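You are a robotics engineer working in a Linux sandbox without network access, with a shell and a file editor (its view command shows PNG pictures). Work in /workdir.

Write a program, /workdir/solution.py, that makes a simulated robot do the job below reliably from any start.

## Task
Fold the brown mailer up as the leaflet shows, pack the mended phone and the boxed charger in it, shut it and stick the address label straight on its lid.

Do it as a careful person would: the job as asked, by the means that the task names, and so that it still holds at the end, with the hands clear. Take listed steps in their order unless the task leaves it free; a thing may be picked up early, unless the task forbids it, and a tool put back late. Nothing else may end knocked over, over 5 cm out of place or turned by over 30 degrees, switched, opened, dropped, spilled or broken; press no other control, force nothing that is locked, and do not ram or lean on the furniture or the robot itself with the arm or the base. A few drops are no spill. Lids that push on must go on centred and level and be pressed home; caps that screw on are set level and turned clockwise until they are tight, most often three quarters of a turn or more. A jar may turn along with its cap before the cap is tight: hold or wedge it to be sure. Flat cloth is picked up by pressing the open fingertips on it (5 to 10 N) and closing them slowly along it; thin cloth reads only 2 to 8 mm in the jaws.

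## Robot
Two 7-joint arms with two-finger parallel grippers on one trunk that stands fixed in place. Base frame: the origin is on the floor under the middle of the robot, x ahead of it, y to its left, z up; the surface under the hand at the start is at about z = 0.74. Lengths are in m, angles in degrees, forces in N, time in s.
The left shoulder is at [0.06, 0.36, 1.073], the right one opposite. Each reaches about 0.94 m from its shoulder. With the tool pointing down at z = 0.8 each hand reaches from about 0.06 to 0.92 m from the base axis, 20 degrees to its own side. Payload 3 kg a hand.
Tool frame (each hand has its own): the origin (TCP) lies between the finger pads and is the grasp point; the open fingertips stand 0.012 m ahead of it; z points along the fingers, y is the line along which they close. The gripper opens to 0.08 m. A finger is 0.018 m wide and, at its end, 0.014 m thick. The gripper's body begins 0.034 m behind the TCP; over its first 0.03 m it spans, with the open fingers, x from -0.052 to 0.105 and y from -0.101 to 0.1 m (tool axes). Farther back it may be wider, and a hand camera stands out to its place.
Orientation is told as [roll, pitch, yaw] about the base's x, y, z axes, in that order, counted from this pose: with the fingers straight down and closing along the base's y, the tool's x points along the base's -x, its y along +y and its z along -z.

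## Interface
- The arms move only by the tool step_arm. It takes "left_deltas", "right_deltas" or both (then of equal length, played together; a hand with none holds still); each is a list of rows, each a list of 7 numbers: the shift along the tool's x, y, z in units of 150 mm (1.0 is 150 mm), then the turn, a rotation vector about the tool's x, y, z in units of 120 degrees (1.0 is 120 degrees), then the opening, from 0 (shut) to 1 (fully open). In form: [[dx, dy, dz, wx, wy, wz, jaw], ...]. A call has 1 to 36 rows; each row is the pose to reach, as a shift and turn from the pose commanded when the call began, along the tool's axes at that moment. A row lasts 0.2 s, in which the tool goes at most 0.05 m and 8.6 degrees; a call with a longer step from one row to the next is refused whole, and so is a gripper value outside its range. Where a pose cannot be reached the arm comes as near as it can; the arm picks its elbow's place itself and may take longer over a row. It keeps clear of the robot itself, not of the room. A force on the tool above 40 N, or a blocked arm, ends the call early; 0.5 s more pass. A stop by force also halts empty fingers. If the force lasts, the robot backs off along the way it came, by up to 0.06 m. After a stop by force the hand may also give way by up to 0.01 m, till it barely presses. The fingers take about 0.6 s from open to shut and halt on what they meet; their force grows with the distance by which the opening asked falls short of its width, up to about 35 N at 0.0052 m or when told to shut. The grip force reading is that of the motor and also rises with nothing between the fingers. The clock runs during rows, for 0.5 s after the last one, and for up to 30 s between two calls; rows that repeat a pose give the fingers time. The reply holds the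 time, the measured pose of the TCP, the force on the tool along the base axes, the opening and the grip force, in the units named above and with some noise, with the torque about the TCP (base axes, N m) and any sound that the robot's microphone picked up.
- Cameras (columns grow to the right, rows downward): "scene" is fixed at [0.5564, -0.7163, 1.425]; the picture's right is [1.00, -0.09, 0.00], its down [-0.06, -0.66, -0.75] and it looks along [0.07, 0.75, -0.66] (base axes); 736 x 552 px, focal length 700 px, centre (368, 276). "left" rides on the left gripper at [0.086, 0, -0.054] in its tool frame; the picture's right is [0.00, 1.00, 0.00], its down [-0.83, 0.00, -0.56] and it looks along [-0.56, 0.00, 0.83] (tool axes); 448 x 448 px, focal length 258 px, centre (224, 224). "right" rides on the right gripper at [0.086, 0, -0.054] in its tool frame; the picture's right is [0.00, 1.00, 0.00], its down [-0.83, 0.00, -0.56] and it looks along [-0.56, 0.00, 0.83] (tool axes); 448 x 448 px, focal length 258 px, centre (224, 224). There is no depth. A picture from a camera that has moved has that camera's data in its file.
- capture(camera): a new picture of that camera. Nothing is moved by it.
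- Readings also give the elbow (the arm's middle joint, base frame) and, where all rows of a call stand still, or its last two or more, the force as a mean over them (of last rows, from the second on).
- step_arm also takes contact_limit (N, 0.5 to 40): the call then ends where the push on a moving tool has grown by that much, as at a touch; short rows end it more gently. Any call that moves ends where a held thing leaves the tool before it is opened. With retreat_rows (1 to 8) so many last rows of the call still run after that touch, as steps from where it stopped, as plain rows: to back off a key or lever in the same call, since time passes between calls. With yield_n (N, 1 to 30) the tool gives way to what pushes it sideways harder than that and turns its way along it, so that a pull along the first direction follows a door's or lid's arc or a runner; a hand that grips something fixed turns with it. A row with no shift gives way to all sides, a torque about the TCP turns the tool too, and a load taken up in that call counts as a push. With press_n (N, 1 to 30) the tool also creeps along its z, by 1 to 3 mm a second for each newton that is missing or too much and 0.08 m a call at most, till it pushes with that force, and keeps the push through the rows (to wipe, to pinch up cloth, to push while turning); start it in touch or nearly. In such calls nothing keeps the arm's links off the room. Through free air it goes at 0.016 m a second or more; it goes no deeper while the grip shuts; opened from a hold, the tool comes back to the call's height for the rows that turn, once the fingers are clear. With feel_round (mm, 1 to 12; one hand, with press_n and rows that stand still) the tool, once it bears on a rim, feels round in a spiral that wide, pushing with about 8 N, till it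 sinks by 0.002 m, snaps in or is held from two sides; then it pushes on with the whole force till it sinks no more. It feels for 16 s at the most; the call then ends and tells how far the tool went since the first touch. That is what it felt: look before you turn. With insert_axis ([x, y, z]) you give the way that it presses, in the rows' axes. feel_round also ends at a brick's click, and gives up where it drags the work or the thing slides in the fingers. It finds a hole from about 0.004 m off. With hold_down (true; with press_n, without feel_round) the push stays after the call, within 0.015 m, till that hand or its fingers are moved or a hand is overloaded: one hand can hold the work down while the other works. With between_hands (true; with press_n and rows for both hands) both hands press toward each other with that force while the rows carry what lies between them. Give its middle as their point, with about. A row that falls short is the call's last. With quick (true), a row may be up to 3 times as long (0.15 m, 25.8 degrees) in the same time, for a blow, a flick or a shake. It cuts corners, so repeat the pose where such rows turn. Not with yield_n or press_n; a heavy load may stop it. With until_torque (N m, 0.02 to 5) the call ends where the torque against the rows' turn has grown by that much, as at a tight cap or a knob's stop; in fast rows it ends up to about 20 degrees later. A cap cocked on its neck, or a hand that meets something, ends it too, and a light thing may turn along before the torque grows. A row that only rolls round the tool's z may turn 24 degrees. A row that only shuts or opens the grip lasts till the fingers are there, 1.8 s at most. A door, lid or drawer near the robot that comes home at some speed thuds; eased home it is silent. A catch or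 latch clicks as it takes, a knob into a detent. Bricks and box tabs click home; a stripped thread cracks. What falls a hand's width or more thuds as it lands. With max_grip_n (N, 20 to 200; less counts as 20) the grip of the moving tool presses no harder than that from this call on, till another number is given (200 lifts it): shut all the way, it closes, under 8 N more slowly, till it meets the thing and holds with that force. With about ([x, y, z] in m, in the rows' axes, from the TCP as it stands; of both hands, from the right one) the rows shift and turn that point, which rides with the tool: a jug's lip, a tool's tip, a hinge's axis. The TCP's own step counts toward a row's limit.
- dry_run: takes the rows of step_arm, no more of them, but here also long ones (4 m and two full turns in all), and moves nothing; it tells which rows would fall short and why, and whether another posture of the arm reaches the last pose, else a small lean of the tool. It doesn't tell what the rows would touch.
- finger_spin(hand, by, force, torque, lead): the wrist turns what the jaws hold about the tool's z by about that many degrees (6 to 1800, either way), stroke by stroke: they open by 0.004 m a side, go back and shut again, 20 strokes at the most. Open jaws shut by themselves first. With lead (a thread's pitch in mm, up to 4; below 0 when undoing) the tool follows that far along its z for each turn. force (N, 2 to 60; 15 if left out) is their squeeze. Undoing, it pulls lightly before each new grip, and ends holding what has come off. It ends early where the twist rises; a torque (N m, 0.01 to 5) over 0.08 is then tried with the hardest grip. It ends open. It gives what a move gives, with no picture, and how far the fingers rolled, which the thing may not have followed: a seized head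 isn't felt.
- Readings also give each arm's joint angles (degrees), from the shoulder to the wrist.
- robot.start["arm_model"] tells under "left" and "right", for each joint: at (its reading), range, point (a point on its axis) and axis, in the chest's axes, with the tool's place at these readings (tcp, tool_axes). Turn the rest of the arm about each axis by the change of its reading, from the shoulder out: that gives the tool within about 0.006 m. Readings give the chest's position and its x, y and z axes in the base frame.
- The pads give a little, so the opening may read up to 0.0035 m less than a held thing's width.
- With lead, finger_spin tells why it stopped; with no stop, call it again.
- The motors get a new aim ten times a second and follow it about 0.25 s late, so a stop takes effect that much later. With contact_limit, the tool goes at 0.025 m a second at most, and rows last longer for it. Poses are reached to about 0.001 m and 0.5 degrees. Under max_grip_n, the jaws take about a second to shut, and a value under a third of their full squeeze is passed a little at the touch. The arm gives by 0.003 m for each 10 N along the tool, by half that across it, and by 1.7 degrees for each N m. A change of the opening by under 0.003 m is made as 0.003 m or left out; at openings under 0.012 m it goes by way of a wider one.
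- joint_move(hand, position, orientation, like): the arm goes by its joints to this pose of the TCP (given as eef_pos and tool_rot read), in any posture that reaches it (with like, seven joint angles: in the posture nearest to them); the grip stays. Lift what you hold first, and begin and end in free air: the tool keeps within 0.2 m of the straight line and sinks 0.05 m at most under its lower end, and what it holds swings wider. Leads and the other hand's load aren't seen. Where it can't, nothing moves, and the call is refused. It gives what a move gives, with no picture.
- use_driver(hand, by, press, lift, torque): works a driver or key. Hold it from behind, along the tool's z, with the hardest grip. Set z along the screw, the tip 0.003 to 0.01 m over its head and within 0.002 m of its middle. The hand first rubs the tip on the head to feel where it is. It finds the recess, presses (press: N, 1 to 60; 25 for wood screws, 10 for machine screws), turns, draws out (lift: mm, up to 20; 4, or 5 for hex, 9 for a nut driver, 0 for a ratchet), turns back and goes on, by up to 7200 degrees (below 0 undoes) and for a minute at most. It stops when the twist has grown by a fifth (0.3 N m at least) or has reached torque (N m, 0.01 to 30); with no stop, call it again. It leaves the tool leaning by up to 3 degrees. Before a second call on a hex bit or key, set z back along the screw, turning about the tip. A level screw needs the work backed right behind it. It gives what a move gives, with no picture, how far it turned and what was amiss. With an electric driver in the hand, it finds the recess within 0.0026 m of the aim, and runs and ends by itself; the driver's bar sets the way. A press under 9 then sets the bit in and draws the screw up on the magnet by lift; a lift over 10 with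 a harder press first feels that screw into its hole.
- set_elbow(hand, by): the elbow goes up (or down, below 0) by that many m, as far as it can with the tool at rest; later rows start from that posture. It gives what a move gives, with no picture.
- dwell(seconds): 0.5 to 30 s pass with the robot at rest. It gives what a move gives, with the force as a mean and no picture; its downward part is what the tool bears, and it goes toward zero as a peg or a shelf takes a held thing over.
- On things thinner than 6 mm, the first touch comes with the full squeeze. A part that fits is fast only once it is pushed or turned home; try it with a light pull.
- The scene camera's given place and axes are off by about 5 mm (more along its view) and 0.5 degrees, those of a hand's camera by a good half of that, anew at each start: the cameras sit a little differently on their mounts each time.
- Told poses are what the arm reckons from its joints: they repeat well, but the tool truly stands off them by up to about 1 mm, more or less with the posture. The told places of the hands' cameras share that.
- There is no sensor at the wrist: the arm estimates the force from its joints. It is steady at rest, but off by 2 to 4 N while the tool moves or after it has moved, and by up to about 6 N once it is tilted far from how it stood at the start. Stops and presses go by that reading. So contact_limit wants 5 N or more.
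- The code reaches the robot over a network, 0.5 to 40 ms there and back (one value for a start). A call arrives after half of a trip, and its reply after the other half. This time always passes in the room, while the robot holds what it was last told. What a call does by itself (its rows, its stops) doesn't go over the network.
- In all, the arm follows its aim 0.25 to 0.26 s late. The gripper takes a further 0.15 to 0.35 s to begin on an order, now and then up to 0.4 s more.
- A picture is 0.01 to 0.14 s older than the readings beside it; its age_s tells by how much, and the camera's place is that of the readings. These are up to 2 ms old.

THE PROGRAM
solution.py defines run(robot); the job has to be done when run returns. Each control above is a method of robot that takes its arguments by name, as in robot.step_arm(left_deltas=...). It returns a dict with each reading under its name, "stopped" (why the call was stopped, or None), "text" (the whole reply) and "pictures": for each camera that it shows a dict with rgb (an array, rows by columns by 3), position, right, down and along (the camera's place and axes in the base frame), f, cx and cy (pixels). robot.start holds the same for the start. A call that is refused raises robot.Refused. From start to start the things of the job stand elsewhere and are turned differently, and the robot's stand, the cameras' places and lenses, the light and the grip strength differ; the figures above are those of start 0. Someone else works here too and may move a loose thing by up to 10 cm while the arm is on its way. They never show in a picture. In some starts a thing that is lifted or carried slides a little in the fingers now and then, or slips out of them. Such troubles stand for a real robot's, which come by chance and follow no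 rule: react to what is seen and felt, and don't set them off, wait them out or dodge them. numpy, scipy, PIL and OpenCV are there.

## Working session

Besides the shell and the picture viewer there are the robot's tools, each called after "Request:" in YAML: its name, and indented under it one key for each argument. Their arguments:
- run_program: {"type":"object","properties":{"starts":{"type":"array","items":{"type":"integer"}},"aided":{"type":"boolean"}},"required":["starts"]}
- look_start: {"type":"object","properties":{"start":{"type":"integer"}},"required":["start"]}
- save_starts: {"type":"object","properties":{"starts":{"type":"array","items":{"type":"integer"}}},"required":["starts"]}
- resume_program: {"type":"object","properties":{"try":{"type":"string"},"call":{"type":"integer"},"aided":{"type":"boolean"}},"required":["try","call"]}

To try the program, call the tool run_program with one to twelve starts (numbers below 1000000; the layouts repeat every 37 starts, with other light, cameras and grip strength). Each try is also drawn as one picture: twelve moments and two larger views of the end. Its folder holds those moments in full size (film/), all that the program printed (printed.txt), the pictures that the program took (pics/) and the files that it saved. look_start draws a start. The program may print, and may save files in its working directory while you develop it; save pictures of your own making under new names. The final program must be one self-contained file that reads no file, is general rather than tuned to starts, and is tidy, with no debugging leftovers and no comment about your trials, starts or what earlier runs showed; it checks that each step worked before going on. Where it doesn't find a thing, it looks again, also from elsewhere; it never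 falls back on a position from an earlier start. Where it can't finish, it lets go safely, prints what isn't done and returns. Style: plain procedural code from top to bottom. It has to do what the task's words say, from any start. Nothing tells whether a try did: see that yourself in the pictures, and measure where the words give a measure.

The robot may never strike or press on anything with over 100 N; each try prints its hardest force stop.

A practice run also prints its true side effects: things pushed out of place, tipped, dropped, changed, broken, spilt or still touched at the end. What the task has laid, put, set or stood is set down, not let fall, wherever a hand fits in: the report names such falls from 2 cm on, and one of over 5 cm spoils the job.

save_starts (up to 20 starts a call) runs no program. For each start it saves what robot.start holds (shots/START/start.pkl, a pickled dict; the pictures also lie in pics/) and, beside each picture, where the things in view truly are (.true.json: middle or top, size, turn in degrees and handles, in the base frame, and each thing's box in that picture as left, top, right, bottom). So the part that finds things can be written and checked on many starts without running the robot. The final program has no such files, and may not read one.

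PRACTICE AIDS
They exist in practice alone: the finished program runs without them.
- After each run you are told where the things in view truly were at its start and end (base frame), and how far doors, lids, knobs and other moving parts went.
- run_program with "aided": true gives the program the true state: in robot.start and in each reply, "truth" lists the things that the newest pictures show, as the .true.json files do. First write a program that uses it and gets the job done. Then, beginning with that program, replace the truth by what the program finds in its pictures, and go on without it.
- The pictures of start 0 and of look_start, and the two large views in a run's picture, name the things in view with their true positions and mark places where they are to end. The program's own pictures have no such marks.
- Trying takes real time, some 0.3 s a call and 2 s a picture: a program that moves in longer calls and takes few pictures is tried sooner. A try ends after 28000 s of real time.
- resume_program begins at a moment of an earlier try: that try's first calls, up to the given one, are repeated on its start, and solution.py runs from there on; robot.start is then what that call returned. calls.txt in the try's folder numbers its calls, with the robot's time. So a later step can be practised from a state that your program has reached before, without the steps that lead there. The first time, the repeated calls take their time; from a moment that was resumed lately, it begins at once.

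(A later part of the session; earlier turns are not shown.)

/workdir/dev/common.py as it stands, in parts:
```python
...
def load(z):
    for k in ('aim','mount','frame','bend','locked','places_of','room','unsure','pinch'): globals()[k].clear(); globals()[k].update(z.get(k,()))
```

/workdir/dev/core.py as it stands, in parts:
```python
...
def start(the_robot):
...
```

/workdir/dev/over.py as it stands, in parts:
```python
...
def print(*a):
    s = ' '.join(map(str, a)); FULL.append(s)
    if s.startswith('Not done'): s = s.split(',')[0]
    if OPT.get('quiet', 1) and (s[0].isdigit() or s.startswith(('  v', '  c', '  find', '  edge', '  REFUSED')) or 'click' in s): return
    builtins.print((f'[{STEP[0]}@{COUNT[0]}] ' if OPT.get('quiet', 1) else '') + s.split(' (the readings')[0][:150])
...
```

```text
truly, at the end (base frame, m): address label middle [0.602, -0.05, 0.799], turned -90.0 degrees; brown mailer right wall top middle [0.605, -0.118, 0.8], turned to 85.0 degrees (shut 90.0, open 0.0); brown mailer left wall top middle [0.604, 0.058, 0.8], turned to 85.2 degrees (shut 90.0, open 0.0); brown mailer right lid wing middle [0.606, -0.107, 0.776], turned to 96.0 degrees (shut 90.0, open 0.0); brown mailer left lid wing middle [0.605, 0.047, 0.776], turned to 95.8 degrees (shut 90.0, open 0.0); brown mailer right outer wall middle [0.605, -0.121, 0.771], turned to 89.5 degrees (shut 90.0, open 0.0); brown mailer right inner wall middle [0.605, -0.114, 0.772], turned to 94.3 degrees (shut 90.0, open 0.0); brown mailer left outer wall middle [0.604, 0.061, 0.771], turned to 89.5 degrees (shut 90.0, open 0.0); brown mailer left inner wall middle [0.604, 0.054, 0.772], turned to 94.0 degrees (shut 90.0, open 0.0); brown mailer lid middle [0.605, -0.03, 0.797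], turned to 91.5 degrees (shut 90.0, open 0.0); brown mailer front wall middle [0.553, -0.031, 0.77], turned to 89.3 degrees (shut 90.0, open 0.0); brown mailer tuck flap middle [0.556, -0.031, 0.769], turned to 88.1 degrees (shut 90.0, open 0.0); brown mailer back wall middle [0.656, -0.03, 0.771], turned to 91.2 degrees (shut 90.0, open 0.0); label feeder middle [0.75, -0.364, 0.777], turned -63.0 degrees; display module middle [0.56, 0.37, 0.754], turned 90.0 degrees; keypad middle [0.715, 0.37, 0.756], turned -90.0 degrees
truly, parts that move: brown mailer left inner wall turns from 90 (shut) to 0 (open) degrees: -0 at the start, -0 to 154.5 on the way, 94 at the end; brown mailer right back ear turns from 90 (shut) to 0 (open) degrees: 0 at the start, 0 to 172 on the way, 89.5 at the end; brown mailer right lid wing turns from 90 (shut) to 0 (open) degrees: 0 at the start, -3.4 to 172 on the way, 96 at the end; brown mailer left wall top turns from 90 (shut) to 0 (open) degrees: -0 at the start, -0 to 89.5 on the way, 85.2 at the end; brown mailer right inner wall turns from 90 (shut) to 0 (open) degrees: -0 at the start, -0 to 154.9 on the way, 94.3 at the end; brown mailer right wall top turns from 90 (shut) to 0 (open) degrees: -0 at the start, -0 to 89.7 on the way, 85 at the end; brown mailer right outer wall turns from 90 (shut) to 0 (open) degrees: -0 at the start, -0.2 to 90.9 on the way, 89.5 at the end; brown mailer lid turns from 90 (shut) to 0 (open) degrees: -0 at the start, -105.3 to 91.5 on the way, 91.5 at the end
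The mailer is folded, packed, shut and labelled.

start 218: the program ran to its end; ended at 1215 s after 653 calls; force stops 0; side effects: none; picture: runs/085_start218/film.png
truly, at the start (base frame, m): brown mailer middle [0.603, -0.095, 0.741], turned -103.0 degrees; mended phone middle [0.65, 0.181, 0.748], turned 98.0 degrees; brown mailer inside top [0.607, -0.096, 0.743], turned -103.0 degrees; boxed charger middle [0.818, 0.073, 0.749], turned 9.0 degrees; address label middle [0.786, -0.457, 0.815], turned -53.0 degrees; brown mailer right inner wall middle [0.561, -0.274, 0.741], turned to -0.0 degrees (shut 90.0, open 0.0); brown mailer right wall top middle [0.568, -0.243, 0.741], turned to -0.0 degrees (shut 90.0, open 0.0); brown mailer right outer wall middle [0.576, -0.212, 0.741], turned to -0.0 degrees (shut 90.0, open 0.0); brown mailer right back ear middle [0.655, -0.22, 0.741], turned to 0.0 degrees (shut 90.0, open 0.0); brown mailer right front ear middle [0.501, -0.184, 0.741], turned to -0.0 degrees (shut 90.0, open 0.0); brown mailer left front ear middle [0.551, 0.03, 0.741], turned to -0.0 degrees (shut 90.0, open 0.0); display module middle [0.56, 0.27, 0.754], turned 90.0 degrees; brown mailer right lid wing middle [0.736, -0.229, 0.741], turned to 0.0 degrees (shut 90.0, open 0.0); brown mailer left inner wall middle [0.644, 0.084, 0.741], turned to 0.0 degrees (shut 90.0, open 0.0); brown mailer left wall top middle [0.637, 0.054, 0.741], turned to -0.0 degrees (shut 90.0, open 0.0); brown mailer left outer wall middle [0.63, 0.022, 0.741], turned to -0.0 degrees (shut 90.0, open 0.0)
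truly, at the end (base frame, m): address label middle [0.593, -0.061, 0.799], turned -91.0 degrees; brown mailer right wall top middle [0.595, -0.125, 0.8], turned to 84.9 degrees (shut 90.0, open 0.0); brown mailer left wall top middle [0.597, 0.051, 0.8], turned to 86.6 degrees (shut 90.0, open 0.0); brown mailer right lid wing middle [0.596, -0.114, 0.776], turned to 96.0 degrees (shut 90.0, open 0.0); brown mailer left lid wing middle [0.598, 0.04, 0.776], turned to 96.2 degrees (shut 90.0, open 0.0); brown mailer right outer wall middle [0.595, -0.128, 0.771], turned to 89.5 degrees (shut 90.0, open 0.0); brown mailer right inner wall middle [0.595, -0.121, 0.772], turned to 94.4 degrees (shut 90.0, open 0.0); brown mailer left outer wall middle [0.597, 0.054, 0.771], turned to 89.5 degrees (shut 90.0, open 0.0); brown mailer left inner wall middle [0.597, 0.047, 0.772], turned to 92.7 degrees (shut 90.0, open 0.0); brown mailer lid middle [0.596, -0.037, 0.797], turned to 91.5 degrees (shut 90.0, open 0.0); brown mailer front wall middle [0.544, -0.037, 0.77], turned to 89.3 degrees (shut 90.0, open 0.0); brown mailer tuck flap middle [0.547, -0.037, 0.769], turned to 88.1 degrees (shut 90.0, open 0.0); brown mailer back wall middle [0.647, -0.038, 0.771], turned to 91.2 degrees (shut 90.0, open 0.0); display module middle [0.56, 0.27, 0.754], turned 90.0 degrees; keypad middle [0.715, 0.27, 0.756], turned -90.0 degrees; parts rest middle [0.66, 0.315, 0.746], turned -90.0 degrees
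truly, parts that move: brown mailer right inner wall turns from 90 (shut) to 0 (open) degrees: -0 at the start, -0 to 154.6 on the way, 94.4 at the end; brown mailer right wall top turns from 90 (shut) to 0 (open) degrees: -0 at the start, -0 to 90.1 on the way, 84.9 at the end; brown mailer right outer wall turns from 90 (shut) to 0 (open) degrees: -0 at the start, -0.3 to 90.6 on the way, 89.5 at the end; brown mailer right back ear turns from 90 (shut) to 0 (open) degrees: 0 at the start, 0 to 172 on the way, 89.5 at the end; brown mailer right front ear turns from 90 (shut) to 0 (open) degrees: -0 at the start, -78.7 to 172 on the way, 89.4 at the end; brown mailer left front ear turns from 90 (shut) to 0 (open) degrees: -0 at the start, -78.7 to 172 on the way, 89.5 at the end; brown mailer right lid wing turns from 90 (shut) to 0 (open) degrees: 0 at the start, -3.2 to 172 on the way, 96 at the end; brown mailer left inner wall turns from 90 (shut) to 0 (open) degrees: 0 at the start, 0 to 154.6 on the way, 92.7 at the end
The mailer is folded, packed, shut and labelled.

start 219: the program ran to its end; ended at 1320 s after 714 calls; force stops 3, the hardest at 40 N; side effects: none; picture: runs/085_start219/film.png
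truly, at the start (base frame, m): brown mailer middle [0.583, 0.034, 0.741], turned -90.0 degrees; mended phone middle [0.657, 0.289, 0.748], turned -148.0 degrees; brown mailer inside top [0.587, 0.034, 0.743], turned -90.0 degrees; boxed charger middle [0.833, 0.226, 0.749], turned 32.0 degrees; address label middle [0.734, -0.276, 0.815], turned -120.0 degrees; brown mailer left inner wall middle [0.582, 0.218, 0.741], turned to 0.0 degrees (shut 90.0, open 0.0); display module middle [0.61, 0.42, 0.754], turned 90.0 degrees; brown mailer right inner wall middle [0.583, -0.15, 0.741], turned to -0.0 degrees (shut 90.0, open 0.0); label feeder middle [0.774, -0.298, 0.777], turned -120.0 degrees; brown mailer left wall top middle [0.582, 0.186, 0.741], turned to 0.0 degrees (shut 90.0, open 0.0); brown mailer right wall top middle [0.583, -0.119, 0.741], turned to -0.0 degrees (shut 90.0, open 0.0); brown mailer left front ear middle [0.503, 0.144, 0.741], turned to -0.0 degrees (shut 90.0, open 0.0); brown mailer left outer wall middle [0.582, 0.154, 0.741], turned to -0.0 degrees (shut 90.0, open 0.0); brown mailer right outer wall middle [0.583, -0.086, 0.741], turned to -0.0 degrees (shut 90.0, open 0.0); earpiece middle [0.685, 0.42, 0.754], turned -90.0 degrees; brown mailer right back ear middle [0.662, -0.076, 0.741], turned to 0.0 degrees (shut 90.0, open 0.0)
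truly, at the end (base frame, m): address label middle [0.65, 0.045, 0.799], turned -92.0 degrees; brown mailer left wall top middle [0.656, 0.155, 0.8], turned to 85.7 degrees (shut 90.0, open 0.0); brown mailer right wall top middle [0.647, -0.021, 0.8], turned to 84.7 degrees (shut 90.0, open 0.0); brown mailer left lid wing middle [0.657, 0.144, 0.776], turned to 96.0 degrees (shut 90.0, open 0.0); brown mailer right lid wing middle [0.649, -0.01, 0.776], turned to 96.6 degrees (shut 90.0, open 0.0); brown mailer left outer wall middle [0.657, 0.158, 0.771], turned to 89.5 degrees (shut 90.0, open 0.0); brown mailer left inner wall middle [0.656, 0.151, 0.772], turned to 93.5 degrees (shut 90.0, open 0.0); brown mailer right outer wall middle [0.647, -0.024, 0.771], turned to 89.5 degrees (shut 90.0, open 0.0); brown mailer right inner wall middle [0.647, -0.017, 0.772], turned to 94.6 degrees (shut 90.0, open 0.0); brown mailer lid middle [0.652, 0.067, 0.797], turned to 91.5 degrees (shut 90.0, open 0.0); brown mailer front wall middle [0.6, 0.07, 0.77], turned to 89.3 degrees (shut 90.0, open 0.0); brown mailer tuck flap middle [0.603, 0.07, 0.769], turned to 88.1 degrees (shut 90.0, open 0.0); brown mailer back wall middle [0.702, 0.064, 0.771], turned to 91.2 degrees (shut 90.0, open 0.0); display module middle [0.61, 0.42, 0.754], turned 90.0 degrees; label feeder middle [0.774, -0.298, 0.777], turned -120.0 degrees; keypad middle [0.765, 0.42, 0.756], turned -90.0 degrees
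truly, parts that move: brown mailer left inner wall turns from 90 (shut) to 0 (open) degrees: 0 at the start, 0 to 154.5 on the way, 93.5 at the end; brown mailer right inner wall turns from 90 (shut) to 0 (open) degrees: -0 at the start, -0 to 154.9 on the way, 94.6 at the end; brown mailer left wall top turns from 90 (shut) to 0 (open) degrees: 0 at the start, 0 to 89.6 on the way, 85.7 at the end; brown mailer right wall top turns from 90 (shut) to 0 (open) degrees: -0 at the start, -0 to 89.6 on the way, 84.7 at the end; brown mailer left front ear turns from 90 (shut) to 0 (open) degrees: -0 at the start, -78.8 to 172 on the way, 89.5 at the end; brown mailer left outer wall turns from 90 (shut) to 0 (open) degrees: -0 at the start, -0.2 to 90.6 on the way, 89.5 at the end; brown mailer right outer wall turns from 90 (shut) to 0 (open) degrees: -0 at the start, -0.2 to 90.6 on the way, 89.5 at the end; brown mailer right back ear turns from 90 (shut) to 0 (open) degrees: 0 at the start, 0 to 172 on the way, 89.5 at the end
Could not raise the back wall: stopped (right hand): the force on the tool passed its limit at 40 N (the readings are from after the stop); the commanded pose is now the measured one
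The left hand did not come clear: stopped in row 3 (right hand): the force on the tool passed its limit at 40 N (the readings are from after the stop); the commanded pose is now the measured one
Could not lock the left side: stopped in row 8 (left hand): the force on the tool passed its limit at 40 N (the readings are from after the stop); the commanded pose is now the measured one
The mailer is folded, packed, shut and labelled.

start 220: the program ran to its end; ended at 1152 s after 620 calls; force stops 0; side effects: none; picture: runs/085_start220/film.png
truly, at the start (base frame, m): brown mailer middle [0.54, 0.03, 0.741], turned -145.0 degrees; mended phone middle [0.479, 0.27, 0.748], turned -94.0 degrees; brown mailer inside top [0.542, 0.026, 0.743], turned -145.0 degrees; boxed charger middle [0.694, 0.265, 0.749], turned 58.0 degrees; address label middle [0.666, -0.348, 0.815], turned -68.0 degrees; earpiece middle [0.535, 0.37, 0.754], turned -90.0 degrees; display module middle [0.46, 0.37, 0.754], turned 90.0 degrees; keypad middle [0.615, 0.37, 0.756], turned -90.0 degrees; parts rest middle [0.56, 0.415, 0.746], turned -90.0 degrees; main board middle [0.48, 0.465, 0.754], turned -90.0 degrees; brown mailer left front ear middle [0.585, 0.157, 0.741], turned to -0.0 degrees (shut 90.0, open 0.0); brown mailer right lid wing middle [0.548, -0.159, 0.741], turned to 0.0 degrees (shut 90.0, open 0.0); brown mailer right back ear middle [0.495, -0.098, 0.741], turned to 0.0 degrees (shut 90.0, open 0.0); front shell middle [0.635, 0.462, 0.75], turned -90.0 degrees; brown mailer back wall middle [0.586, -0.037, 0.741], turned to -0.0 degrees (shut 90.0, open 0.0); brown mailer lid middle [0.631, -0.101, 0.741], turned to -0.0 degrees (shut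 90.0, open 0.0)
truly, at the end (base frame, m): address label middle [0.492, -0.042, 0.799], turned -94.0 degrees; brown mailer right wall top middle [0.49, -0.107, 0.8], turned to 84.7 degrees (shut 90.0, open 0.0); brown mailer left wall top middle [0.502, 0.068, 0.8], turned to 85.1 degrees (shut 90.0, open 0.0); brown mailer right lid wing middle [0.492, -0.096, 0.776], turned to 96.3 degrees (shut 90.0, open 0.0); brown mailer left lid wing middle [0.502, 0.058, 0.776], turned to 96.1 degrees (shut 90.0, open 0.0); brown mailer right outer wall middle [0.489, -0.11, 0.771], turned to 89.5 degrees (shut 90.0, open 0.0); brown mailer right inner wall middle [0.49, -0.103, 0.772], turned to 94.6 degrees (shut 90.0, open 0.0); brown mailer left outer wall middle [0.502, 0.072, 0.771], turned to 89.5 degrees (shut 90.0, open 0.0); brown mailer left inner wall middle [0.502, 0.064, 0.772], turned to 94.1 degrees (shut 90.0, open 0.0); brown mailer lid middle [0.496, -0.019, 0.797], turned to 91.5 degrees (shut 90.0, open 0.0); brown mailer front wall middle [0.444, -0.016, 0.77], turned to 89.3 degrees (shut 90.0, open 0.0); brown mailer tuck flap middle [0.447, -0.016, 0.769], turned to 88.1 degrees (shut 90.0, open 0.0); brown mailer back wall middle [0.547, -0.023, 0.771], turned to 91.2 degrees (shut 90.0, open 0.0); display module middle [0.46, 0.37, 0.754], turned 90.0 degrees; label feeder middle [0.707, -0.331, 0.777], turned -68.0 degrees; keypad middle [0.615, 0.37, 0.756], turned -90.0 degrees
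truly, parts that move: brown mailer left front ear turns from 90 (shut) to 0 (open) degrees: -0 at the start, -78.1 to 172 on the way, 89.4 at the end; brown mailer right lid wing turns from 90 (shut) to 0 (open) degrees: 0 at the start, -3.1 to 172 on the way, 96.3 at the end; brown mailer right back ear turns from 90 (shut) to 0 (open) degrees: 0 at the start, 0 to 172 on the way, 89.5 at the end; brown mailer back wall turns from 90 (shut) to 0 (open) degrees: -0 at the start, -0.2 to 92.8 on the way, 91.2 at the end; brown mailer lid turns from 90 (shut) to 0 (open) degrees: -0 at the start, -104.1 to 91.5 on the way, 91.5 at the end; brown mailer front wall turns from 90 (shut) to 0 (open) degrees: 0 at the start, 0 to 163 on the way, 89.3 at the end; brown mailer left wall top turns from 90 (shut) to 0 (open) degrees: -0 at the start, -0 to 89.1 on the way, 85.1 at the end; brown mailer left outer wall turns from 90 (shut) to 0 (open) degrees: -0 at the start, -0.2 to 90.6 on the way, 89.5 at the end
Could not pack the phone: stopped in row 1 (left hand): the held thing left the tool; the commanded pose is now the measured one
The mailer is folded, packed, shut and labelled.

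start 221: the program ran to its end; ended at 1255 s after 681 calls; force stops 1, the hardest at 40 N; side effects: none; picture: runs/085_start221/film.png
truly, at the start (base frame, m): brown mailer middle [0.642, -0.189, 0.741], turned 38.0 degrees; mended phone middle [0.75, 0.185, 0.748], turned -29.0 degrees; brown mailer inside top [0.639, -0.186, 0.743], turned 38.0 degrees; boxed charger middle [0.579, 0.196, 0.749], turned 9.0 degrees; address label middle [0.66, -0.398, 0.815], turned -97.0 degrees; brown mailer left wall top middle [0.522, -0.284, 0.741], turned to -0.0 degrees (shut 90.0, open 0.0); brown mailer left inner wall middle [0.497, -0.303, 0.741], turned to -0.0 degrees (shut 90.0, open 0.0); brown mailer left outer wall middle [0.548, -0.264, 0.741], turned to -0.0 degrees (shut 90.0, open 0.0); brown mailer left back ear middle [0.506, -0.195, 0.741], turned to 0.0 degrees (shut 90.0, open 0.0); brown mailer left front ear middle [0.604, -0.32, 0.741], turned to -0.0 degrees (shut 90.0, open 0.0); brown mailer left lid wing middle [0.464, -0.126, 0.741], turned to 0.0 degrees (shut 90.0, open 0.0); brown mailer back wall middle [0.592, -0.126, 0.741], turned to -0.0 degrees (shut 90.0, open 0.0); display module middle [0.51, 0.32, 0.754], turned 90.0 degrees; brown mailer front wall middle [0.691, -0.252, 0.741], turned to 0.0 degrees (shut 90.0, open 0.0); earpiece middle [0.585, 0.32, 0.754], turned -90.0 degrees; brown mailer lid middle [0.543, -0.064, 0.741], turned to -0.0 degrees (shut 90.0, open 0.0)
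truly, at the end (base frame, m): address label middle [0.548, -0.042, 0.799], turned -88.0 degrees; brown mailer right wall top middle [0.554, -0.109, 0.8], turned to 85.9 degrees (shut 90.0, open 0.0); brown mailer left wall top middle [0.548, 0.067, 0.8], turned to 87.1 degrees (shut 90.0, open 0.0); brown mailer right lid wing middle [0.554, -0.098, 0.776], turned to 96.0 degrees (shut 90.0, open 0.0); brown mailer left lid wing middle [0.55, 0.056, 0.776], turned to 95.8 degrees (shut 90.0, open 0.0); brown mailer right outer wall middle [0.554, -0.112, 0.771], turned to 89.5 degrees (shut 90.0, open 0.0); brown mailer right inner wall middle [0.553, -0.105, 0.772], turned to 93.4 degrees (shut 90.0, open 0.0); brown mailer left outer wall middle [0.548, 0.07, 0.771], turned to 89.5 degrees (shut 90.0, open 0.0); brown mailer left inner wall middle [0.548, 0.063, 0.772], turned to 92.2 degrees (shut 90.0, open 0.0); brown mailer lid middle [0.551, -0.021, 0.797], turned to 91.5 degrees (shut 90.0, open 0.0); brown mailer front wall middle [0.499, -0.023, 0.77], turned to 89.3 degrees (shut 90.0, open 0.0); brown mailer tuck flap middle [0.502, -0.023, 0.769], turned to 88.1 degrees (shut 90.0, open 0.0); brown mailer back wall middle [0.602, -0.019, 0.771], turned to 91.2 degrees (shut 90.0, open 0.0); display module middle [0.51, 0.32, 0.754], turned 90.0 degrees; keypad middle [0.665, 0.32, 0.756], turned -90.0 degrees; parts rest middle [0.61, 0.365, 0.746], turned -90.0 degrees
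truly, parts that move: brown mailer left wall top turns from 90 (shut) to 0 (open) degrees: -0 at the start, -0 to 90.4 on the way, 87.1 at the end; brown mailer left inner wall turns from 90 (shut) to 0 (open) degrees: -0 at the start, -0 to 154.6 on the way, 92.2 at the end; brown mailer left outer wall turns from 90 (shut) to 0 (open) degrees: -0 at the start, -0.2 to 90.5 on the way, 89.5 at the end; brown mailer left back ear turns from 90 (shut) to 0 (open) degrees: 0 at the start, 0 to 172 on the way, 89.5 at the end; brown mailer left front ear turns from 90 (shut) to 0 (open) degrees: -0 at the start, -78.8 to 172 on the way, 89.4 at the end; brown mailer left lid wing turns from 90 (shut) to 0 (open) degrees: 0 at the start, 0 to 172 on the way, 95.8 at the end; brown mailer back wall turns from 90 (shut) to 0 (open) degrees: -0 at the start, -0.1 to 92.8 on the way, 91.2 at the end; brown mailer front wall turns from 90 (shut) to 0 (open) degrees: 0 at the start, 0 to 163.4 on the way, 89.3 at the end
Could not lift the front wall: stopped in row 2 (left hand): the force on the tool passed its limit at 40 N (the readings are from after the stop); the commanded pose is now the measured one
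The mailer is folded, packed, shut and labelled.

start 222: the program ran to its end; ended at 1310 s after 701 calls; force stops 1, the hardest at 40 N; side effects: none; picture: runs/085_start222/film.png
truly, at the start (base frame, m): brown mailer middle [0.581, -0.056, 0.741], turned -66.0 degrees; mended phone middle [0.752, 0.208, 0.748], turned 139.0 degrees; brown mailer inside top [0.584, -0.055, 0.743], turned -66.0 degrees; boxed charger middle [0.518, 0.295, 0.749], turned -17.0 degrees; address label middle [0.704, -0.329, 0.815], turned -78.0 degrees; brown mailer right front ear middle [0.553, -0.189, 0.741], turned to -0.0 degrees (shut 90.0, open 0.0); brown mailer front wall middle [0.507, -0.089, 0.741], turned to 0.0 degrees (shut 90.0, open 0.0); brown mailer left inner wall middle [0.506, 0.112, 0.741], turned to -0.0 degrees (shut 90.0, open 0.0); brown mailer left back ear middle [0.609, 0.076, 0.741], turned to 0.0 degrees (shut 90.0, open 0.0); brown mailer left wall top middle [0.519, 0.083, 0.741], turned to -0.0 degrees (shut 90.0, open 0.0); brown mailer left lid wing middle [0.686, 0.1, 0.741], turned to 0.0 degrees (shut 90.0, open 0.0); brown mailer right outer wall middle [0.629, -0.166, 0.741], turned to -0.0 degrees (shut 90.0, open 0.0); earpiece middle [0.585, 0.42, 0.754], turned -90.0 degrees; brown mailer right wall top middle [0.642, -0.196, 0.741], turned to -0.0 degrees (shut 90.0, open 0.0); brown mailer left outer wall middle [0.532, 0.054, 0.741], turned to -0.0 degrees (shut 90.0, open 0.0); display module middle [0.51, 0.42, 0.754], turned 90.0 degrees
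truly, at the end (base frame, m): address label middle [0.549, -0.027, 0.799], turned -90.0 degrees; brown mailer right wall top middle [0.55, -0.091, 0.8], turned to 85.0 degrees (shut 90.0, open 0.0); brown mailer left wall top middle [0.551, 0.084, 0.8], turned to 85.0 degrees (shut 90.0, open 0.0); brown mailer right lid wing middle [0.551, -0.081, 0.776], turned to 96.0 degrees (shut 90.0, open 0.0); brown mailer left lid wing middle [0.552, 0.074, 0.776], turned to 96.0 degrees (shut 90.0, open 0.0); brown mailer right outer wall middle [0.55, -0.095, 0.771], turned to 89.5 degrees (shut 90.0, open 0.0); brown mailer right inner wall middle [0.55, -0.087, 0.772], turned to 94.2 degrees (shut 90.0, open 0.0); brown mailer left outer wall middle [0.551, 0.088, 0.771], turned to 89.5 degrees (shut 90.0, open 0.0); brown mailer left inner wall middle [0.551, 0.08, 0.772], turned to 94.3 degrees (shut 90.0, open 0.0); brown mailer lid middle [0.551, -0.004, 0.797], turned to 91.5 degrees (shut 90.0, open 0.0); brown mailer front wall middle [0.499, -0.003, 0.77], turned to 89.3 degrees (shut 90.0, open 0.0); brown mailer tuck flap middle [0.502, -0.003, 0.769], turned to 88.1 degrees (shut 90.0, open 0.0); brown mailer back wall middle [0.601, -0.004, 0.771], turned to 91.2 degrees (shut 90.0, open 0.0); label feeder middle [0.748, -0.32, 0.777], turned -78.0 degrees; display module middle [0.51, 0.42, 0.754], turned 90.0 degrees; keypad middle [0.665, 0.42, 0.756], turned -90.0 degrees
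truly, parts that move: brown mailer right front ear turns from 90 (shut) to 0 (open) degrees: -0 at the start, -77.7 to 172 on the way, 89.4 at the end; brown mailer front wall turns from 90 (shut) to 0 (open) degrees: 0 at the start, 0 to 162.9 on the way, 89.3 at the end; brown mailer left inner wall turns from 90 (shut) to 0 (open) degrees: -0 at the start, -0 to 154.7 on the way, 94.3 at the end; brown mailer left back ear turns from 90 (shut) to 0 (open) degrees: 0 at the start, 0 to 172 on the way, 89.5 at the end; brown mailer left wall top turns from 90 (shut) to 0 (open) degrees: -0 at the start, -0 to 88.6 on the way, 85 at the end; brown mailer left lid wing turns from 90 (shut) to 0 (open) degrees: 0 at the start, 0 to 172 on the way, 96 at the end; brown mailer right outer wall turns from 90 (shut) to 0 (open) degrees: -0 at the start, -0.3 to 90.5 on the way, 89.5 at the end; brown mailer right wall top turns from 90 (shut) to 0 (open) degrees: -0 at the start, -0 to 89.2 on the way, 85 at the end
Could not make room: the phone is not in the fingers
Could not lock the right side: stopped in row 2 (left hand): the force on the tool passed its limit at 40 N (the readings are from after the stop); the commanded pose is now the measured one
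The mailer is folded, packed, shut and labelled.

start 223: the program ran to its end; ended at 1237 s after 657 calls; force stops 0; side effects: none; picture: runs/085_start223/film.png
truly, at the start (base frame, m): brown mailer middle [0.56, 0.035, 0.741], turned -138.0 degrees; mended phone middle [0.604, 0.222, 0.748], turned -102.0 degrees; brown mailer inside top [0.563, 0.032, 0.743], turned -138.0 degrees; boxed charger middle [0.828, 0.197, 0.749], turned 37.0 degrees; address label middle [0.502, -0.303, 0.815], turned -93.0 degrees; earpiece middle [0.585, 0.37, 0.754], turned -90.0 degrees; display module middle [0.51, 0.37, 0.754], turned 90.0 degrees; keypad middle [0.665, 0.37, 0.756], turned -90.0 degrees; parts rest middle [0.61, 0.415, 0.746], turned -90.0 degrees; label feeder middle [0.547, -0.306, 0.777], turned -93.0 degrees; main board middle [0.53, 0.465, 0.754], turned -90.0 degrees; front shell middle [0.685, 0.462, 0.75], turned -90.0 degrees; brown mailer right lid wing middle [0.591, -0.151, 0.741], turned to 0.0 degrees (shut 90.0, open 0.0); brown mailer left front ear middle [0.59, 0.167, 0.741], turned to -0.0 degrees (shut 90.0, open 0.0); brown mailer right back ear middle [0.53, -0.097, 0.741], turned to 0.0 degrees (shut 90.0, open 0.0); brown mailer lid middle [0.666, -0.084, 0.741], turned to -0.0 degrees (shut 90.0, open 0.0)
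truly, at the end (base frame, m): address label middle [0.588, 0.033, 0.799], turned -78.0 degrees; brown mailer right wall top middle [0.603, -0.028, 0.8], turned to 85.4 degrees (shut 90.0, open 0.0); brown mailer left wall top middle [0.569, 0.144, 0.8], turned to 84.9 degrees (shut 90.0, open 0.0); brown mailer right lid wing middle [0.602, -0.018, 0.776], turned to 95.8 degrees (shut 90.0, open 0.0); brown mailer left lid wing middle [0.572, 0.134, 0.776], turned to 96.0 degrees (shut 90.0, open 0.0); brown mailer right inner wall middle [0.603, -0.024, 0.772], turned to 93.9 degrees (shut 90.0, open 0.0); brown mailer right outer wall middle [0.604, -0.031, 0.771], turned to 89.5 degrees (shut 90.0, open 0.0); brown mailer left outer wall middle [0.568, 0.147, 0.771], turned to 89.5 degrees (shut 90.0, open 0.0); brown mailer left inner wall middle [0.57, 0.14, 0.772], turned to 94.4 degrees (shut 90.0, open 0.0); brown mailer lid middle [0.587, 0.058, 0.797], turned to 91.5 degrees (shut 90.0, open 0.0); brown mailer front wall middle [0.535, 0.048, 0.77], turned to 89.3 degrees (shut 90.0, open 0.0); brown mailer tuck flap middle [0.538, 0.048, 0.769], turned to 88.1 degrees (shut 90.0, open 0.0); brown mailer back wall middle [0.636, 0.068, 0.771], turned to 91.2 degrees (shut 90.0, open 0.0); display module middle [0.51, 0.37, 0.754], turned 90.0 degrees; keypad middle [0.665, 0.37, 0.756], turned -90.0 degrees; label feeder middle [0.547, -0.306, 0.777], turned -93.0 degrees
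truly, parts that move: brown mailer right lid wing turns from 90 (shut) to 0 (open) degrees: 0 at the start, -3.4 to 172 on the way, 95.8 at the end; brown mailer left front ear turns from 90 (shut) to 0 (open) degrees: -0 at the start, -78.6 to 172 on the way, 89.4 at the end; brown mailer right back ear turns from 90 (shut) to 0 (open) degrees: 0 at the start, 0 to 172 on the way, 89.5 at the end; brown mailer lid turns from 90 (shut) to 0 (open) degrees: -0 at the start, -104.8 to 91.5 on the way, 91.5 at the end; brown mailer left inner wall turns from 90 (shut) to 0 (open) degrees: 0 at the start, -0.1 to 154.8 on the way, 94.4 at the end; brown mailer left wall top turns from 90 (shut) to 0 (open) degrees: -0 at the start, -0 to 88.9 on the way, 84.9 at the end; brown mailer left outer wall turns from 90 (shut) to 0 (open) degrees: -0 at the start, -0.1 to 90.5 on the way, 89.5 at the end; brown mailer front wall turns from 90 (shut) to 0 (open) degrees: 0 at the start, 0 to 163.2 on the way, 89.3 at the end
Could not make room: a finger met something beside the charger
The mailer is folded, packed, shut and labelled.
```

```bash
cd /workdir; sed -n '/^def raise_outer_wall/,$p' src/f_fold.py; python3 - <<'E'
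import glob,json,numpy as np,cv2
rows=[];ends=[]
for s in range(212,224):
    F=sorted(glob.glob(f'runs/085_start{s}/pics/*_left.png'),key=lambda f:int(f.split('/')[-1].split('_')[0]))
    c=[]
    for f in F:
        j=json.load(open(f[:-3]+'json')); p=j['position']; a=j['along']
        if abs(p[2]-(0.74+0.19+0.012+0.054))<.006 and a[2]<-.8: c.append(f)
    rows.append(cv2.resize(cv2.imread(c[-1])[30:330,74:374],(230,230)))
    ends.append(cv2.resize(cv2.imread(F[-1])[70:330,94:354],(230,230)))
    cv2.putText(rows[-1],str(s),(3,16),0,.55,(0,255,255),2)
im=np.vstack([np.hstack(rows[:6]),np.hstack(ends[:6]),np.hstack(rows[6:]),np.hstack(ends[6:])]); cv2.imwrite('view/a.png',im)
E
```

```text
def raise_outer_wall(side):
    def pusher(out, z):
        return beside_box(side, 91 + out, z)
    pin_opposite(side)
    stand_up(side, ('outer wall', side), pusher, 66, run_up=48)
    go(side, *[STAY] * 8)
    go(side, pusher(59, 40), pusher(84, 40), step=10)
    verify({('outer wall', side): 50}, 20)


def ease_back_wall(by):
    """Let the back wall lean back, by drawing the hand that bears on its ear back that far."""
    goal = local(aim[LEFT][0])[1] + by
    for _ in range(4):
        short = goal - local(aim[LEFT][0])[1]
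        if abs(short) > .7:
            go(LEFT, (aim[LEFT][0] + frame['axes'] @ vec(0, short, .8 * short), None, None), *[STAY] * 4,
               step=1, press_n=9, hold_down=True, insert_axis=downward(LEFT))


def roll_side(side, y=-12):
    """Stand the outer wall up with one finger and turn the inner wall down over the ears with the other."""
    def clamp(x, z, lean, opening):
        return at(side, (x + (side == RIGHT), y, z), -90, (lean, 0), (0, -opening / 2), opening)
    def on_inner(angle, height):
        crease = vec(np.interp(angle, (235, 270), (90, 84.5)), np.interp(angle, (235, 270), (66, 62)))
        span = vec(93, height) - crease - 35 * vec(cos(angle), sin(angle)) - 1.5 * vec(sin(angle), -cos(angle))
        return clamp(93, height, np.degrees(np.arctan2(-span[1], span[0])), np.hypot(*span))
    travel(side, clamp(162, 62, 35, 80))
    go(side, clamp(140, 28, 35, 80), clamp(120, 39, 35, 80), clamp(93, 51, 35, 80), step=8)
    go(side, *[clamp(93, 51, 30, opening) for opening in (70, 60, 52, 52)], *[on_inner(*p) for p in np.linspace((185, 51), (230, 39), 10)])
    if side == RIGHT:
        hold_down(LEFT, 9)
        ease_back_wall(3.4)
    go(side, *[on_inner(*p) for p in np.linspace((230, 39), (268, 27), 9)], at(side, (88, y, 27), -90, opening=7), STAY)
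    jaws(side, 11)
    go(side, raised(aim[side], -7))


def press_tab_home(side):
    """Squeeze the double wall and bear down on it till its tab clicks into the slot.

    The first side passes the back wall only within a few degrees, so that wall is shifted between the tries.
    """
    clicked = False
    for by in (1.5, -3, 1.5, 0):
        for opening, newtons in ((11, 12), (11, 20), (0, 10), (10, 20), (10, 30)):
            go(side, *[(None, None, opening)] * 8, press_n=newtons, hold_down=True)
            clicked = clicked or 'click' in reading['text']
            if clicked and opening == 10:
                return True
        go(side, *[(None, None, 12)] * 6, press_n=3)
        if side == RIGHT:
            ease_back_wall(by)
    return False


def square_front_wall():
    """Set the front wall just short of upright, where its ears let the side walls pass."""
    pin_side(LEFT, LEFT)
    travel(RIGHT, at(RIGHT, (50, -53.7, 38), 0, (12, -10), opening=40))
    jaws(RIGHT, 0)
    let_go(RIGHT)
    bend['front wall'] = 88
    watch(RIGHT)


def roll_and_latch(side):
    if side == RIGHT:
        square_front_wall()
        bear_on_back_ear(LEFT, bend['back wall'])
        swing_back_wall(LEFT, bend['back wall'], 95, 15)
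        hold_down(LEFT, 23)
        bend['back wall'] = 92
        confirm(RIGHT)
    else:
        pin_wall_top(RIGHT)
    unsure.update({'back wall', ('outer wall', side), ('wall top', side), ('inner wall', side)} - locked)
    try:
        roll_side(side)
        check(press_tab_home(side), 'the tab did not click')
    except Trouble:
        jaws(side, 80)  # a loose wall would wedge between jaws that are only ajar
        raise
    let_go(side, 30)


def lock_side(side):
    if bend['outer wall', side] < 82:
        roll_and_latch(side)
    fixed = {'front wall': 89, 'back wall': 89, **{(panel, side): 90 for panel in ('front ear', 'back ear', 'outer wall', 'wall top', 'inner wall')}}
    bend.update(fixed, lid=bend.get('lid', 0))
    locked.update(fixed)
    unsure.clear()
    inspect()
```

View /workdir/view/a.png

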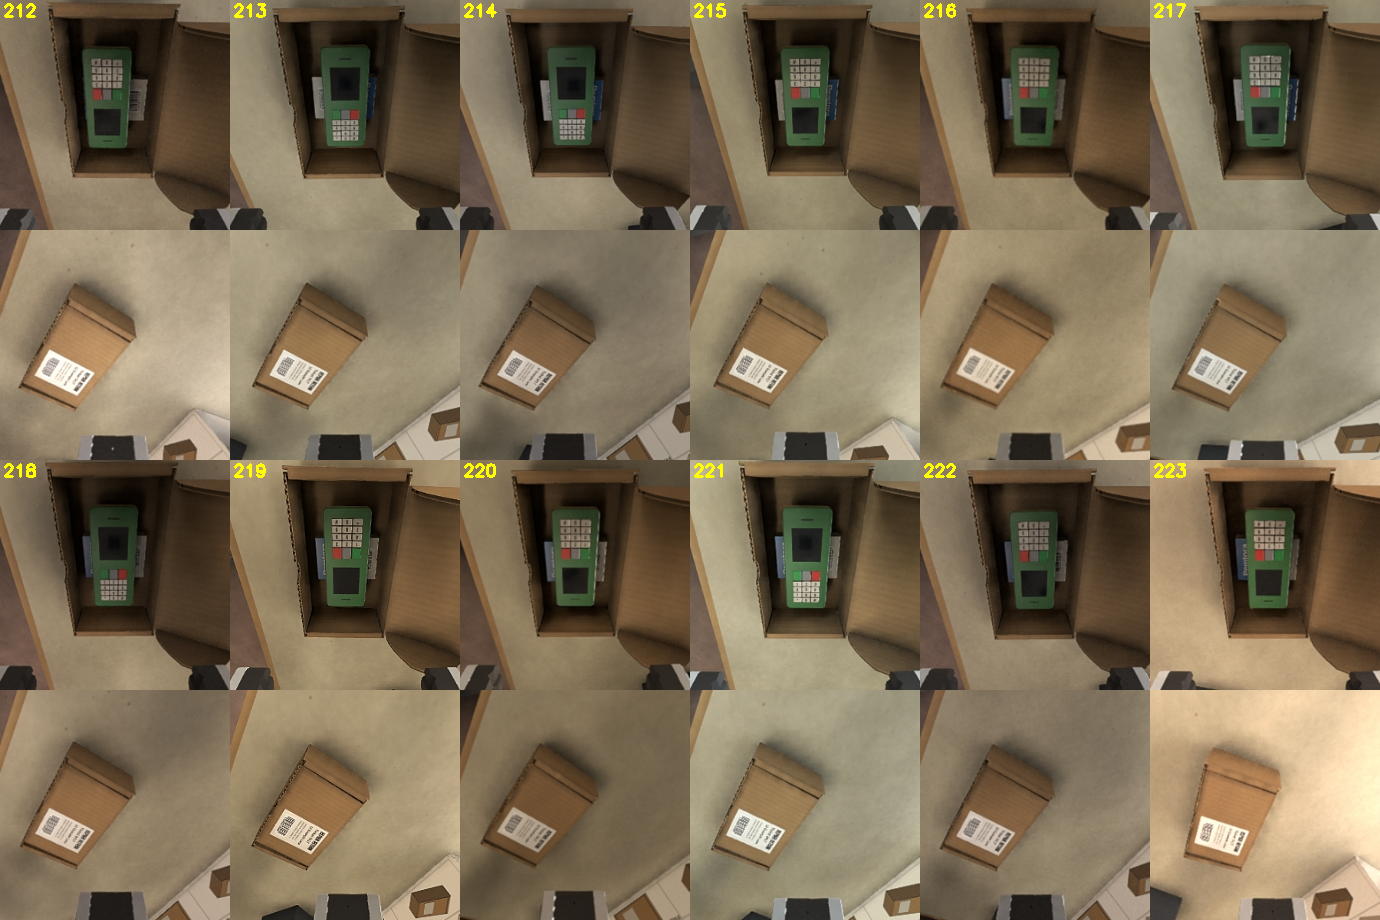

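```bash
cd /workdir; sed -n '/^def bear_on_back_ear/,/^def beside_box/p' src/f_fold.py | head -60; python3 - <<'E'
L=[l.split() for l in open('runs/085_start219/calls.txt')]
t=[float(l[1]) for l in L]
print(' '.join(f"{l[0]}:{l[3][0]}{t[i]-t[i-1]:.1f}" for i,l in enumerate(L) if 215<=i<=300))
E
ls runs/085_start219/film | tr '\n' ' '; ls runs/085_start219/pics/*.png | xargs -n1 basename | awk -F_ '$1>215 && $1<340' | tr '\n' ' '
```

```text
def bear_on_back_ear(side, angle):
    travel(side, on_back_ear(side, angle, 14))
    touch_down(side, 28, 5)


def swing_back_wall(side, start, end, newtons):
    """Lead the back wall round by the friction of the fingertip that bears on its ear."""
    above = aim[side][0][2] - on_back_ear(side, start)[0][2]
    go(side, *[on_back_ear(side, a, above) for a in np.linspace(start, end, 16)], press_n=newtons, hold_down=True, insert_axis=downward(side))


def raise_back_wall():
    """Lift the back wall by one ear, till the other hand can bear on the other ear and bring the wall upright."""
    side, start = nearer_hand(), bend.get('back wall', 0)
    def holding(angle, opening=0):
        return at(side, vec(87.5, 51.5, 1.5) + turn((1, 0, 0), angle) @ vec(0, 35, 33), 90, (angle - 18, -90), opening=opening)
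    pin_side(-side, -side, 140, 22)
    travel(side, holding(start, 40))
    jaws(side, 0)
    check(gap(side) > 1, 'the ear is not in the fingers')
    unsure.add('back wall')
    go(side, *[holding(a) for a in np.linspace(start, 54, 12)], *[STAY] * 15)
    bear_on_back_ear(-side, 54)
    hold_down(-side, 18)
    let_go(side, 24)
    watch(side)
    bend['back wall'] = 50
    check(measure_mailer([look(side)]), 'the mailer is not seen')
    swing_back_wall(-side, bend['back wall'], 97, 16)
    hold_down(-side, 18)
    reading.update(robot.dwell(seconds=10))
    swing_back_wall(-side, 95, 56, 8)
    go(-side, raised(aim[-side], 25), step=5)
    verify({'back wall': 50}, 10, 200)


def beside_box(side, x, z, lean=0):
216:s2.5 217:j3.4 218:s2.3 219:s4.9 220:s1.5 221:s1.3 222:s0.9 223:s1.1 224:j2.2 225:s2.9 226:s1.5 227:s1.3 228:s2.9 229:s1.4 230:s1.1 231:s0.9 232:s1.3 233:j2.8 234:s1.1 235:j2.1 236:c0.0 237:c0.1 238:j2.0 239:s2.3 240:s3.3 241:s1.5 242:c0.0 243:j5.1 244:s2.3 245:s1.3 246:s5.9 247:s1.7 248:j3.2 249:s2.1 250:s5.1 251:s1.4 252:s1.4 253:s1.0 254:s1.1 255:j4.7 256:s1.6 257:c0.0 258:s4.0 259:s1.5 260:d10.5 261:s3.7 262:s1.5 263:s1.7 264:j2.5 265:j0.7 266:c0.0 267:c0.0 268:j2.0 269:s2.3 270:s1.5 271:s1.5 272:s1.3 273:s0.9 274:s1.3 275:j1.4 276:s1.6 277:j0.8 278:c0.0 279:c0.0 280:j1.6 281:s2.3 282:s3.1 283:s1.5 284:c0.0 285:j1.8 286:s2.2 287:s3.5 288:s0.7 289:s0.7 290:s0.9 291:s1.7 292:s2.5 293:s1.5 294:s3.3 295:s2.1 296:s2.2 297:s1.5 298:s1.5 299:d3.5 300:s1.7 301:s1.7
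00_0s.png 01_61s.png 02_102s.png 03_161s.png 04_226s.png 05_315s.png 06_441s.png 07_613s.png 08_843s.png 09_988s.png 10_1155s.png 11_1320s.png 220_left.png 237_left.png 238_right.png 244_left.png 271_left.png 272_right.png 278_left.png 294_left.png 304_left.png 305_right.png 316_left.png 317_right.png 323_right.png 
```

```bash
cd /workdir; cat > dev/t_swing.py <<'E'
import sys,pickle,glob,numpy as np,collections
from scipy.spatial.transform import Rotation as Ro
from scipy.spatial.distance import cdist
S0=pickle.load(open(glob.glob('/workdir/shots/*/start.pkl')[0],'rb')); M=S0['arm_model']
if len(sys.argv)==1: print({k:(v if k!='joints' else v[0]) for k,v in M['left'].items()} if isinstance(M['left'],dict) else M['left'][0]); sys.exit()
def fk(h,q):
    m=M[h]; R=np.eye(3); t=np.zeros(3); P=[]
    for j,a in zip(m['joints'],q):
        p=np.array(j['point']); P.append(R@p+t)
        r=Ro.from_rotvec(np.array(j['axis'])*np.radians(a-j['at'])).as_matrix()
        t=R@(p-r@p)+t; R=R@r
    return (R@np.array(m['tcp'])+t)*1000,R@np.array(m['tool_axes']).T,np.array(P)*1000
def balls(h,q):
    p,R,P=fk(h,q)
    B=[(0,y,-65,34) for y in(-70,-35,0,35,70)]+[(0,y,-5,16) for y in(-45,0,45)]+[(85,0,-68,26),(50,0,-68,24)]+[(0,0,z,50) for z in(-130,-180,-230)]
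    C=[(*(p+R@np.array(b[:3])),b[3]) for b in B]+[(*(P[3]+s*(P[5]-P[3])),58) for s in np.linspace(0,1,8)]
    return np.array(C)
def clear(a,b): return (cdist(a[:,:3],b[:,:3])-a[:,3:]-b[:,3]).min()
out=[]
for d in sorted(sum([glob.glob(f'/workdir/runs/{r}_start*') for r in sys.argv[1:]],[])):
    try: S,L,C=pickle.load(open(d+'/log.pkl','rb'))
    except Exception: continue
    for (k0,_,a),(k,kind,b) in zip(C,C[1:]):
        if kind!='joint_move': continue
        dq={h:np.array(b[h+'_joint angles'])-a[h+'_joint angles'] for h in('left','right')}
        h=max(dq,key=lambda h:abs(dq[h]).max()); o='left' if h=='right' else 'right'
        B=balls(o,a[o+'_joint angles']); c=[clear(balls(h,a[h+'_joint angles']+s*dq[h]),B) for s in np.linspace(0,1,15)]
        step=max(s for s in S if S[s][0]<k)
        out.append((round(min(c)),round(c[0]),round(c[-1]),step,h[0],k-S[step][0],d.split('/')[-1],dq[h].round().astype(int).tolist(),round(b['clock']-a['clock'],1)))
print(len(out))
seen=collections.Counter()
for o in sorted(out):
    key=o[3:5]; seen[key]+=1
    if o[0]<35 and seen[key]<=2: print(o)
print(collections.Counter(o[3:5] for o in out if o[0]<20))
E
python3 dev/t_swing.py | cut -c1-500
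```

```text
{'at': [15.31, 12.78, 4.63, 116.11, -1.23, 51.12, 20.64], 'range': [[-164.0, 164.0], [-99.0, 99.0], [-164.0, 164.0], [6.0, 174.0], [-164.0, 164.0], [-33.0, 179.0], [-209.0, 119.0]], 'point': [[0.06, 0.36, 0.0], [0.06, 0.36, 0.0], [0.1274, 0.3415, 0.3082], [0.203, 0.314, 0.29], [0.5319, 0.192, 0.1134], [0.5319, 0.192, 0.1134], [0.6143, 0.1609, 0.0065]], 'axis': [[0.0, 0.0, -1.0], [0.2641, 0.9645, 0.0], [-0.2133, 0.0584, -0.9752], [0.3391, 0.9406, -0.0178], [-0.7288, 0.2747, 0.6272], [0.3518, 0.93
```

```bash
cd /workdir; python3 - <<'E'
s=open('dev/t_swing.py').read()
s=s.replace("""    for j,a in zip(m['joints'],q):
        p=np.array(j['point'])""","""    for i,a in enumerate(q):
        j={k:m[k][i] for k in('at','point','axis')}; p=np.array(j['point'])""")
s=s.replace("if len(sys.argv)==1: print(","if 0: print(")
s+="""
k,kind,b=C[100]; p,R,_=fk('left',b['left_joint angles']); print(p+(0,0,1073),b['left_eef_pos'],R[:,2].round(2),b['left_tool_rot'])
"""
open('dev/t_swing.py','w').write(s)
E
python3 dev/t_swing.py 076 077 083
```

```text
2674
(11, 11, 116, 12, 'l', 46, '077_start96', [-3, -20, 6, -12, 54, 1, -92], 2.9)
(11, 11, 148, 12, 'r', 46, '077_start98', [-18, -4, 20, 3, 7, 9, -63], 2.2)
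(11, 11, 149, 12, 'r', 46, '077_start83', [-18, -3, 21, 3, 7, 10, -62], 2.2)
(12, 12, 109, 12, 'l', 45, '076_start48', [-6, -7, 15, -8, 43, 26, -80], 2.6)
(13, 64, 143, 21, 'l', 19, '076_start44', [-65, 58, 73, -22, 68, 46, -64], 3.1)
(14, 20, 120, 21, 'r', 16, '076_start48', [-71, 31, 71, -19, 69, 29, -60], 2.9)
(14, 52, 161, 9, 'l', 18, '077_start80', [-96, 17, 111, -10, -37, 74, 142], 4.5)
(16, 16, 64, 21, 'r', 18, '076_start44', [8, -4, -9, -17, 35, 9, -83], 2.7)
(16, 16, 78, 21, 'l', 18, '076_start56', [-71, 49, 75, -17, -16, 34, -67], 3.0)
(18, 18, 156, 15, 'l', 27, '083_start204', [-21, -1, 23, 4, 6, 10, -71], 2.4)
(19, 19, 97, 15, 'r', 27, '077_start75', [-1, -19, 10, -8, 42, 12, -57], 2.0)
(19, 19, 111, 15, 'r', 27, '077_start99', [-11, 2, 19, -11, 32, 18, -82], 2.7)
(19, 19, 123, 15, 'l', 27, '076_start43', [-21, -5, 22, 7, 5, 9, -46], 1.8)
(24, 108, 24, 23, 'l', 18, '077_start99', [35, 35, -20, -28, 1, 9, -80], 2.6)
(25, 25, 152, 6, 'r', 19, '076_start44', [-24, -7, 11, 14, 5, -4, 26], 1.4)
(25, 48, 29, 6, 'l', 36, '076_start43', [-46, -10, 47, 39, -34, 16, 72], 2.4)
(25, 113, 25, 23, 'l', 34, '077_start102', [32, 31, -21, -27, 6, 0, -88], 2.9)
(26, 26, 46, 6, 'l', 19, '076_start43', [-47, -4, 45, 43, -36, 7, 72], 2.5)
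(26, 52, 173, 9, 'r', 18, '076_start48', [-100, 18, 118, -12, -19, 73, 116], 4.0)
(27, 52, 176, 9, 'l', 18, '077_start108', [-101, 20, 118, -11, -3, 73, 101], 4.0)
(29, 29, 144, 6, 'r', 37, '076_start43', [-26, -7, 17, -3, 12, 8, -4], 1.4)
(31, 31, 146, 5, 'r', 17, '076_start44', [-19, -6, 11, -8, 11, 7, 10], 1.2)
(31, 32, 64, 5, 'l', 17, '076_start48', [-25, -11, 27, 14, -13, 26, 44], 1.8)
(32, 32, 83, 5, 'l', 18, '076_start56', [-16, -18, 12, 12, 15, 15, 22], 1.3)
(32, 32, 129, 5, 'r', 17, '077_start75', [-14, -6, 11, -11, 13, 8, 29], 1.4)
Counter({(12, 'r'): 14, (15, 'l'): 7, (12, 'l'): 5, (21, 'r'): 4, (21, 'l'): 2, (15, 'r'): 2, (9, 'l'): 1})
[643.10588473  12.76747059 757.30249427] [0.6429, 0.0135, 0.7576] [ 0.   -0.39 -0.92] [0.1, -22.7, -89.9]
```

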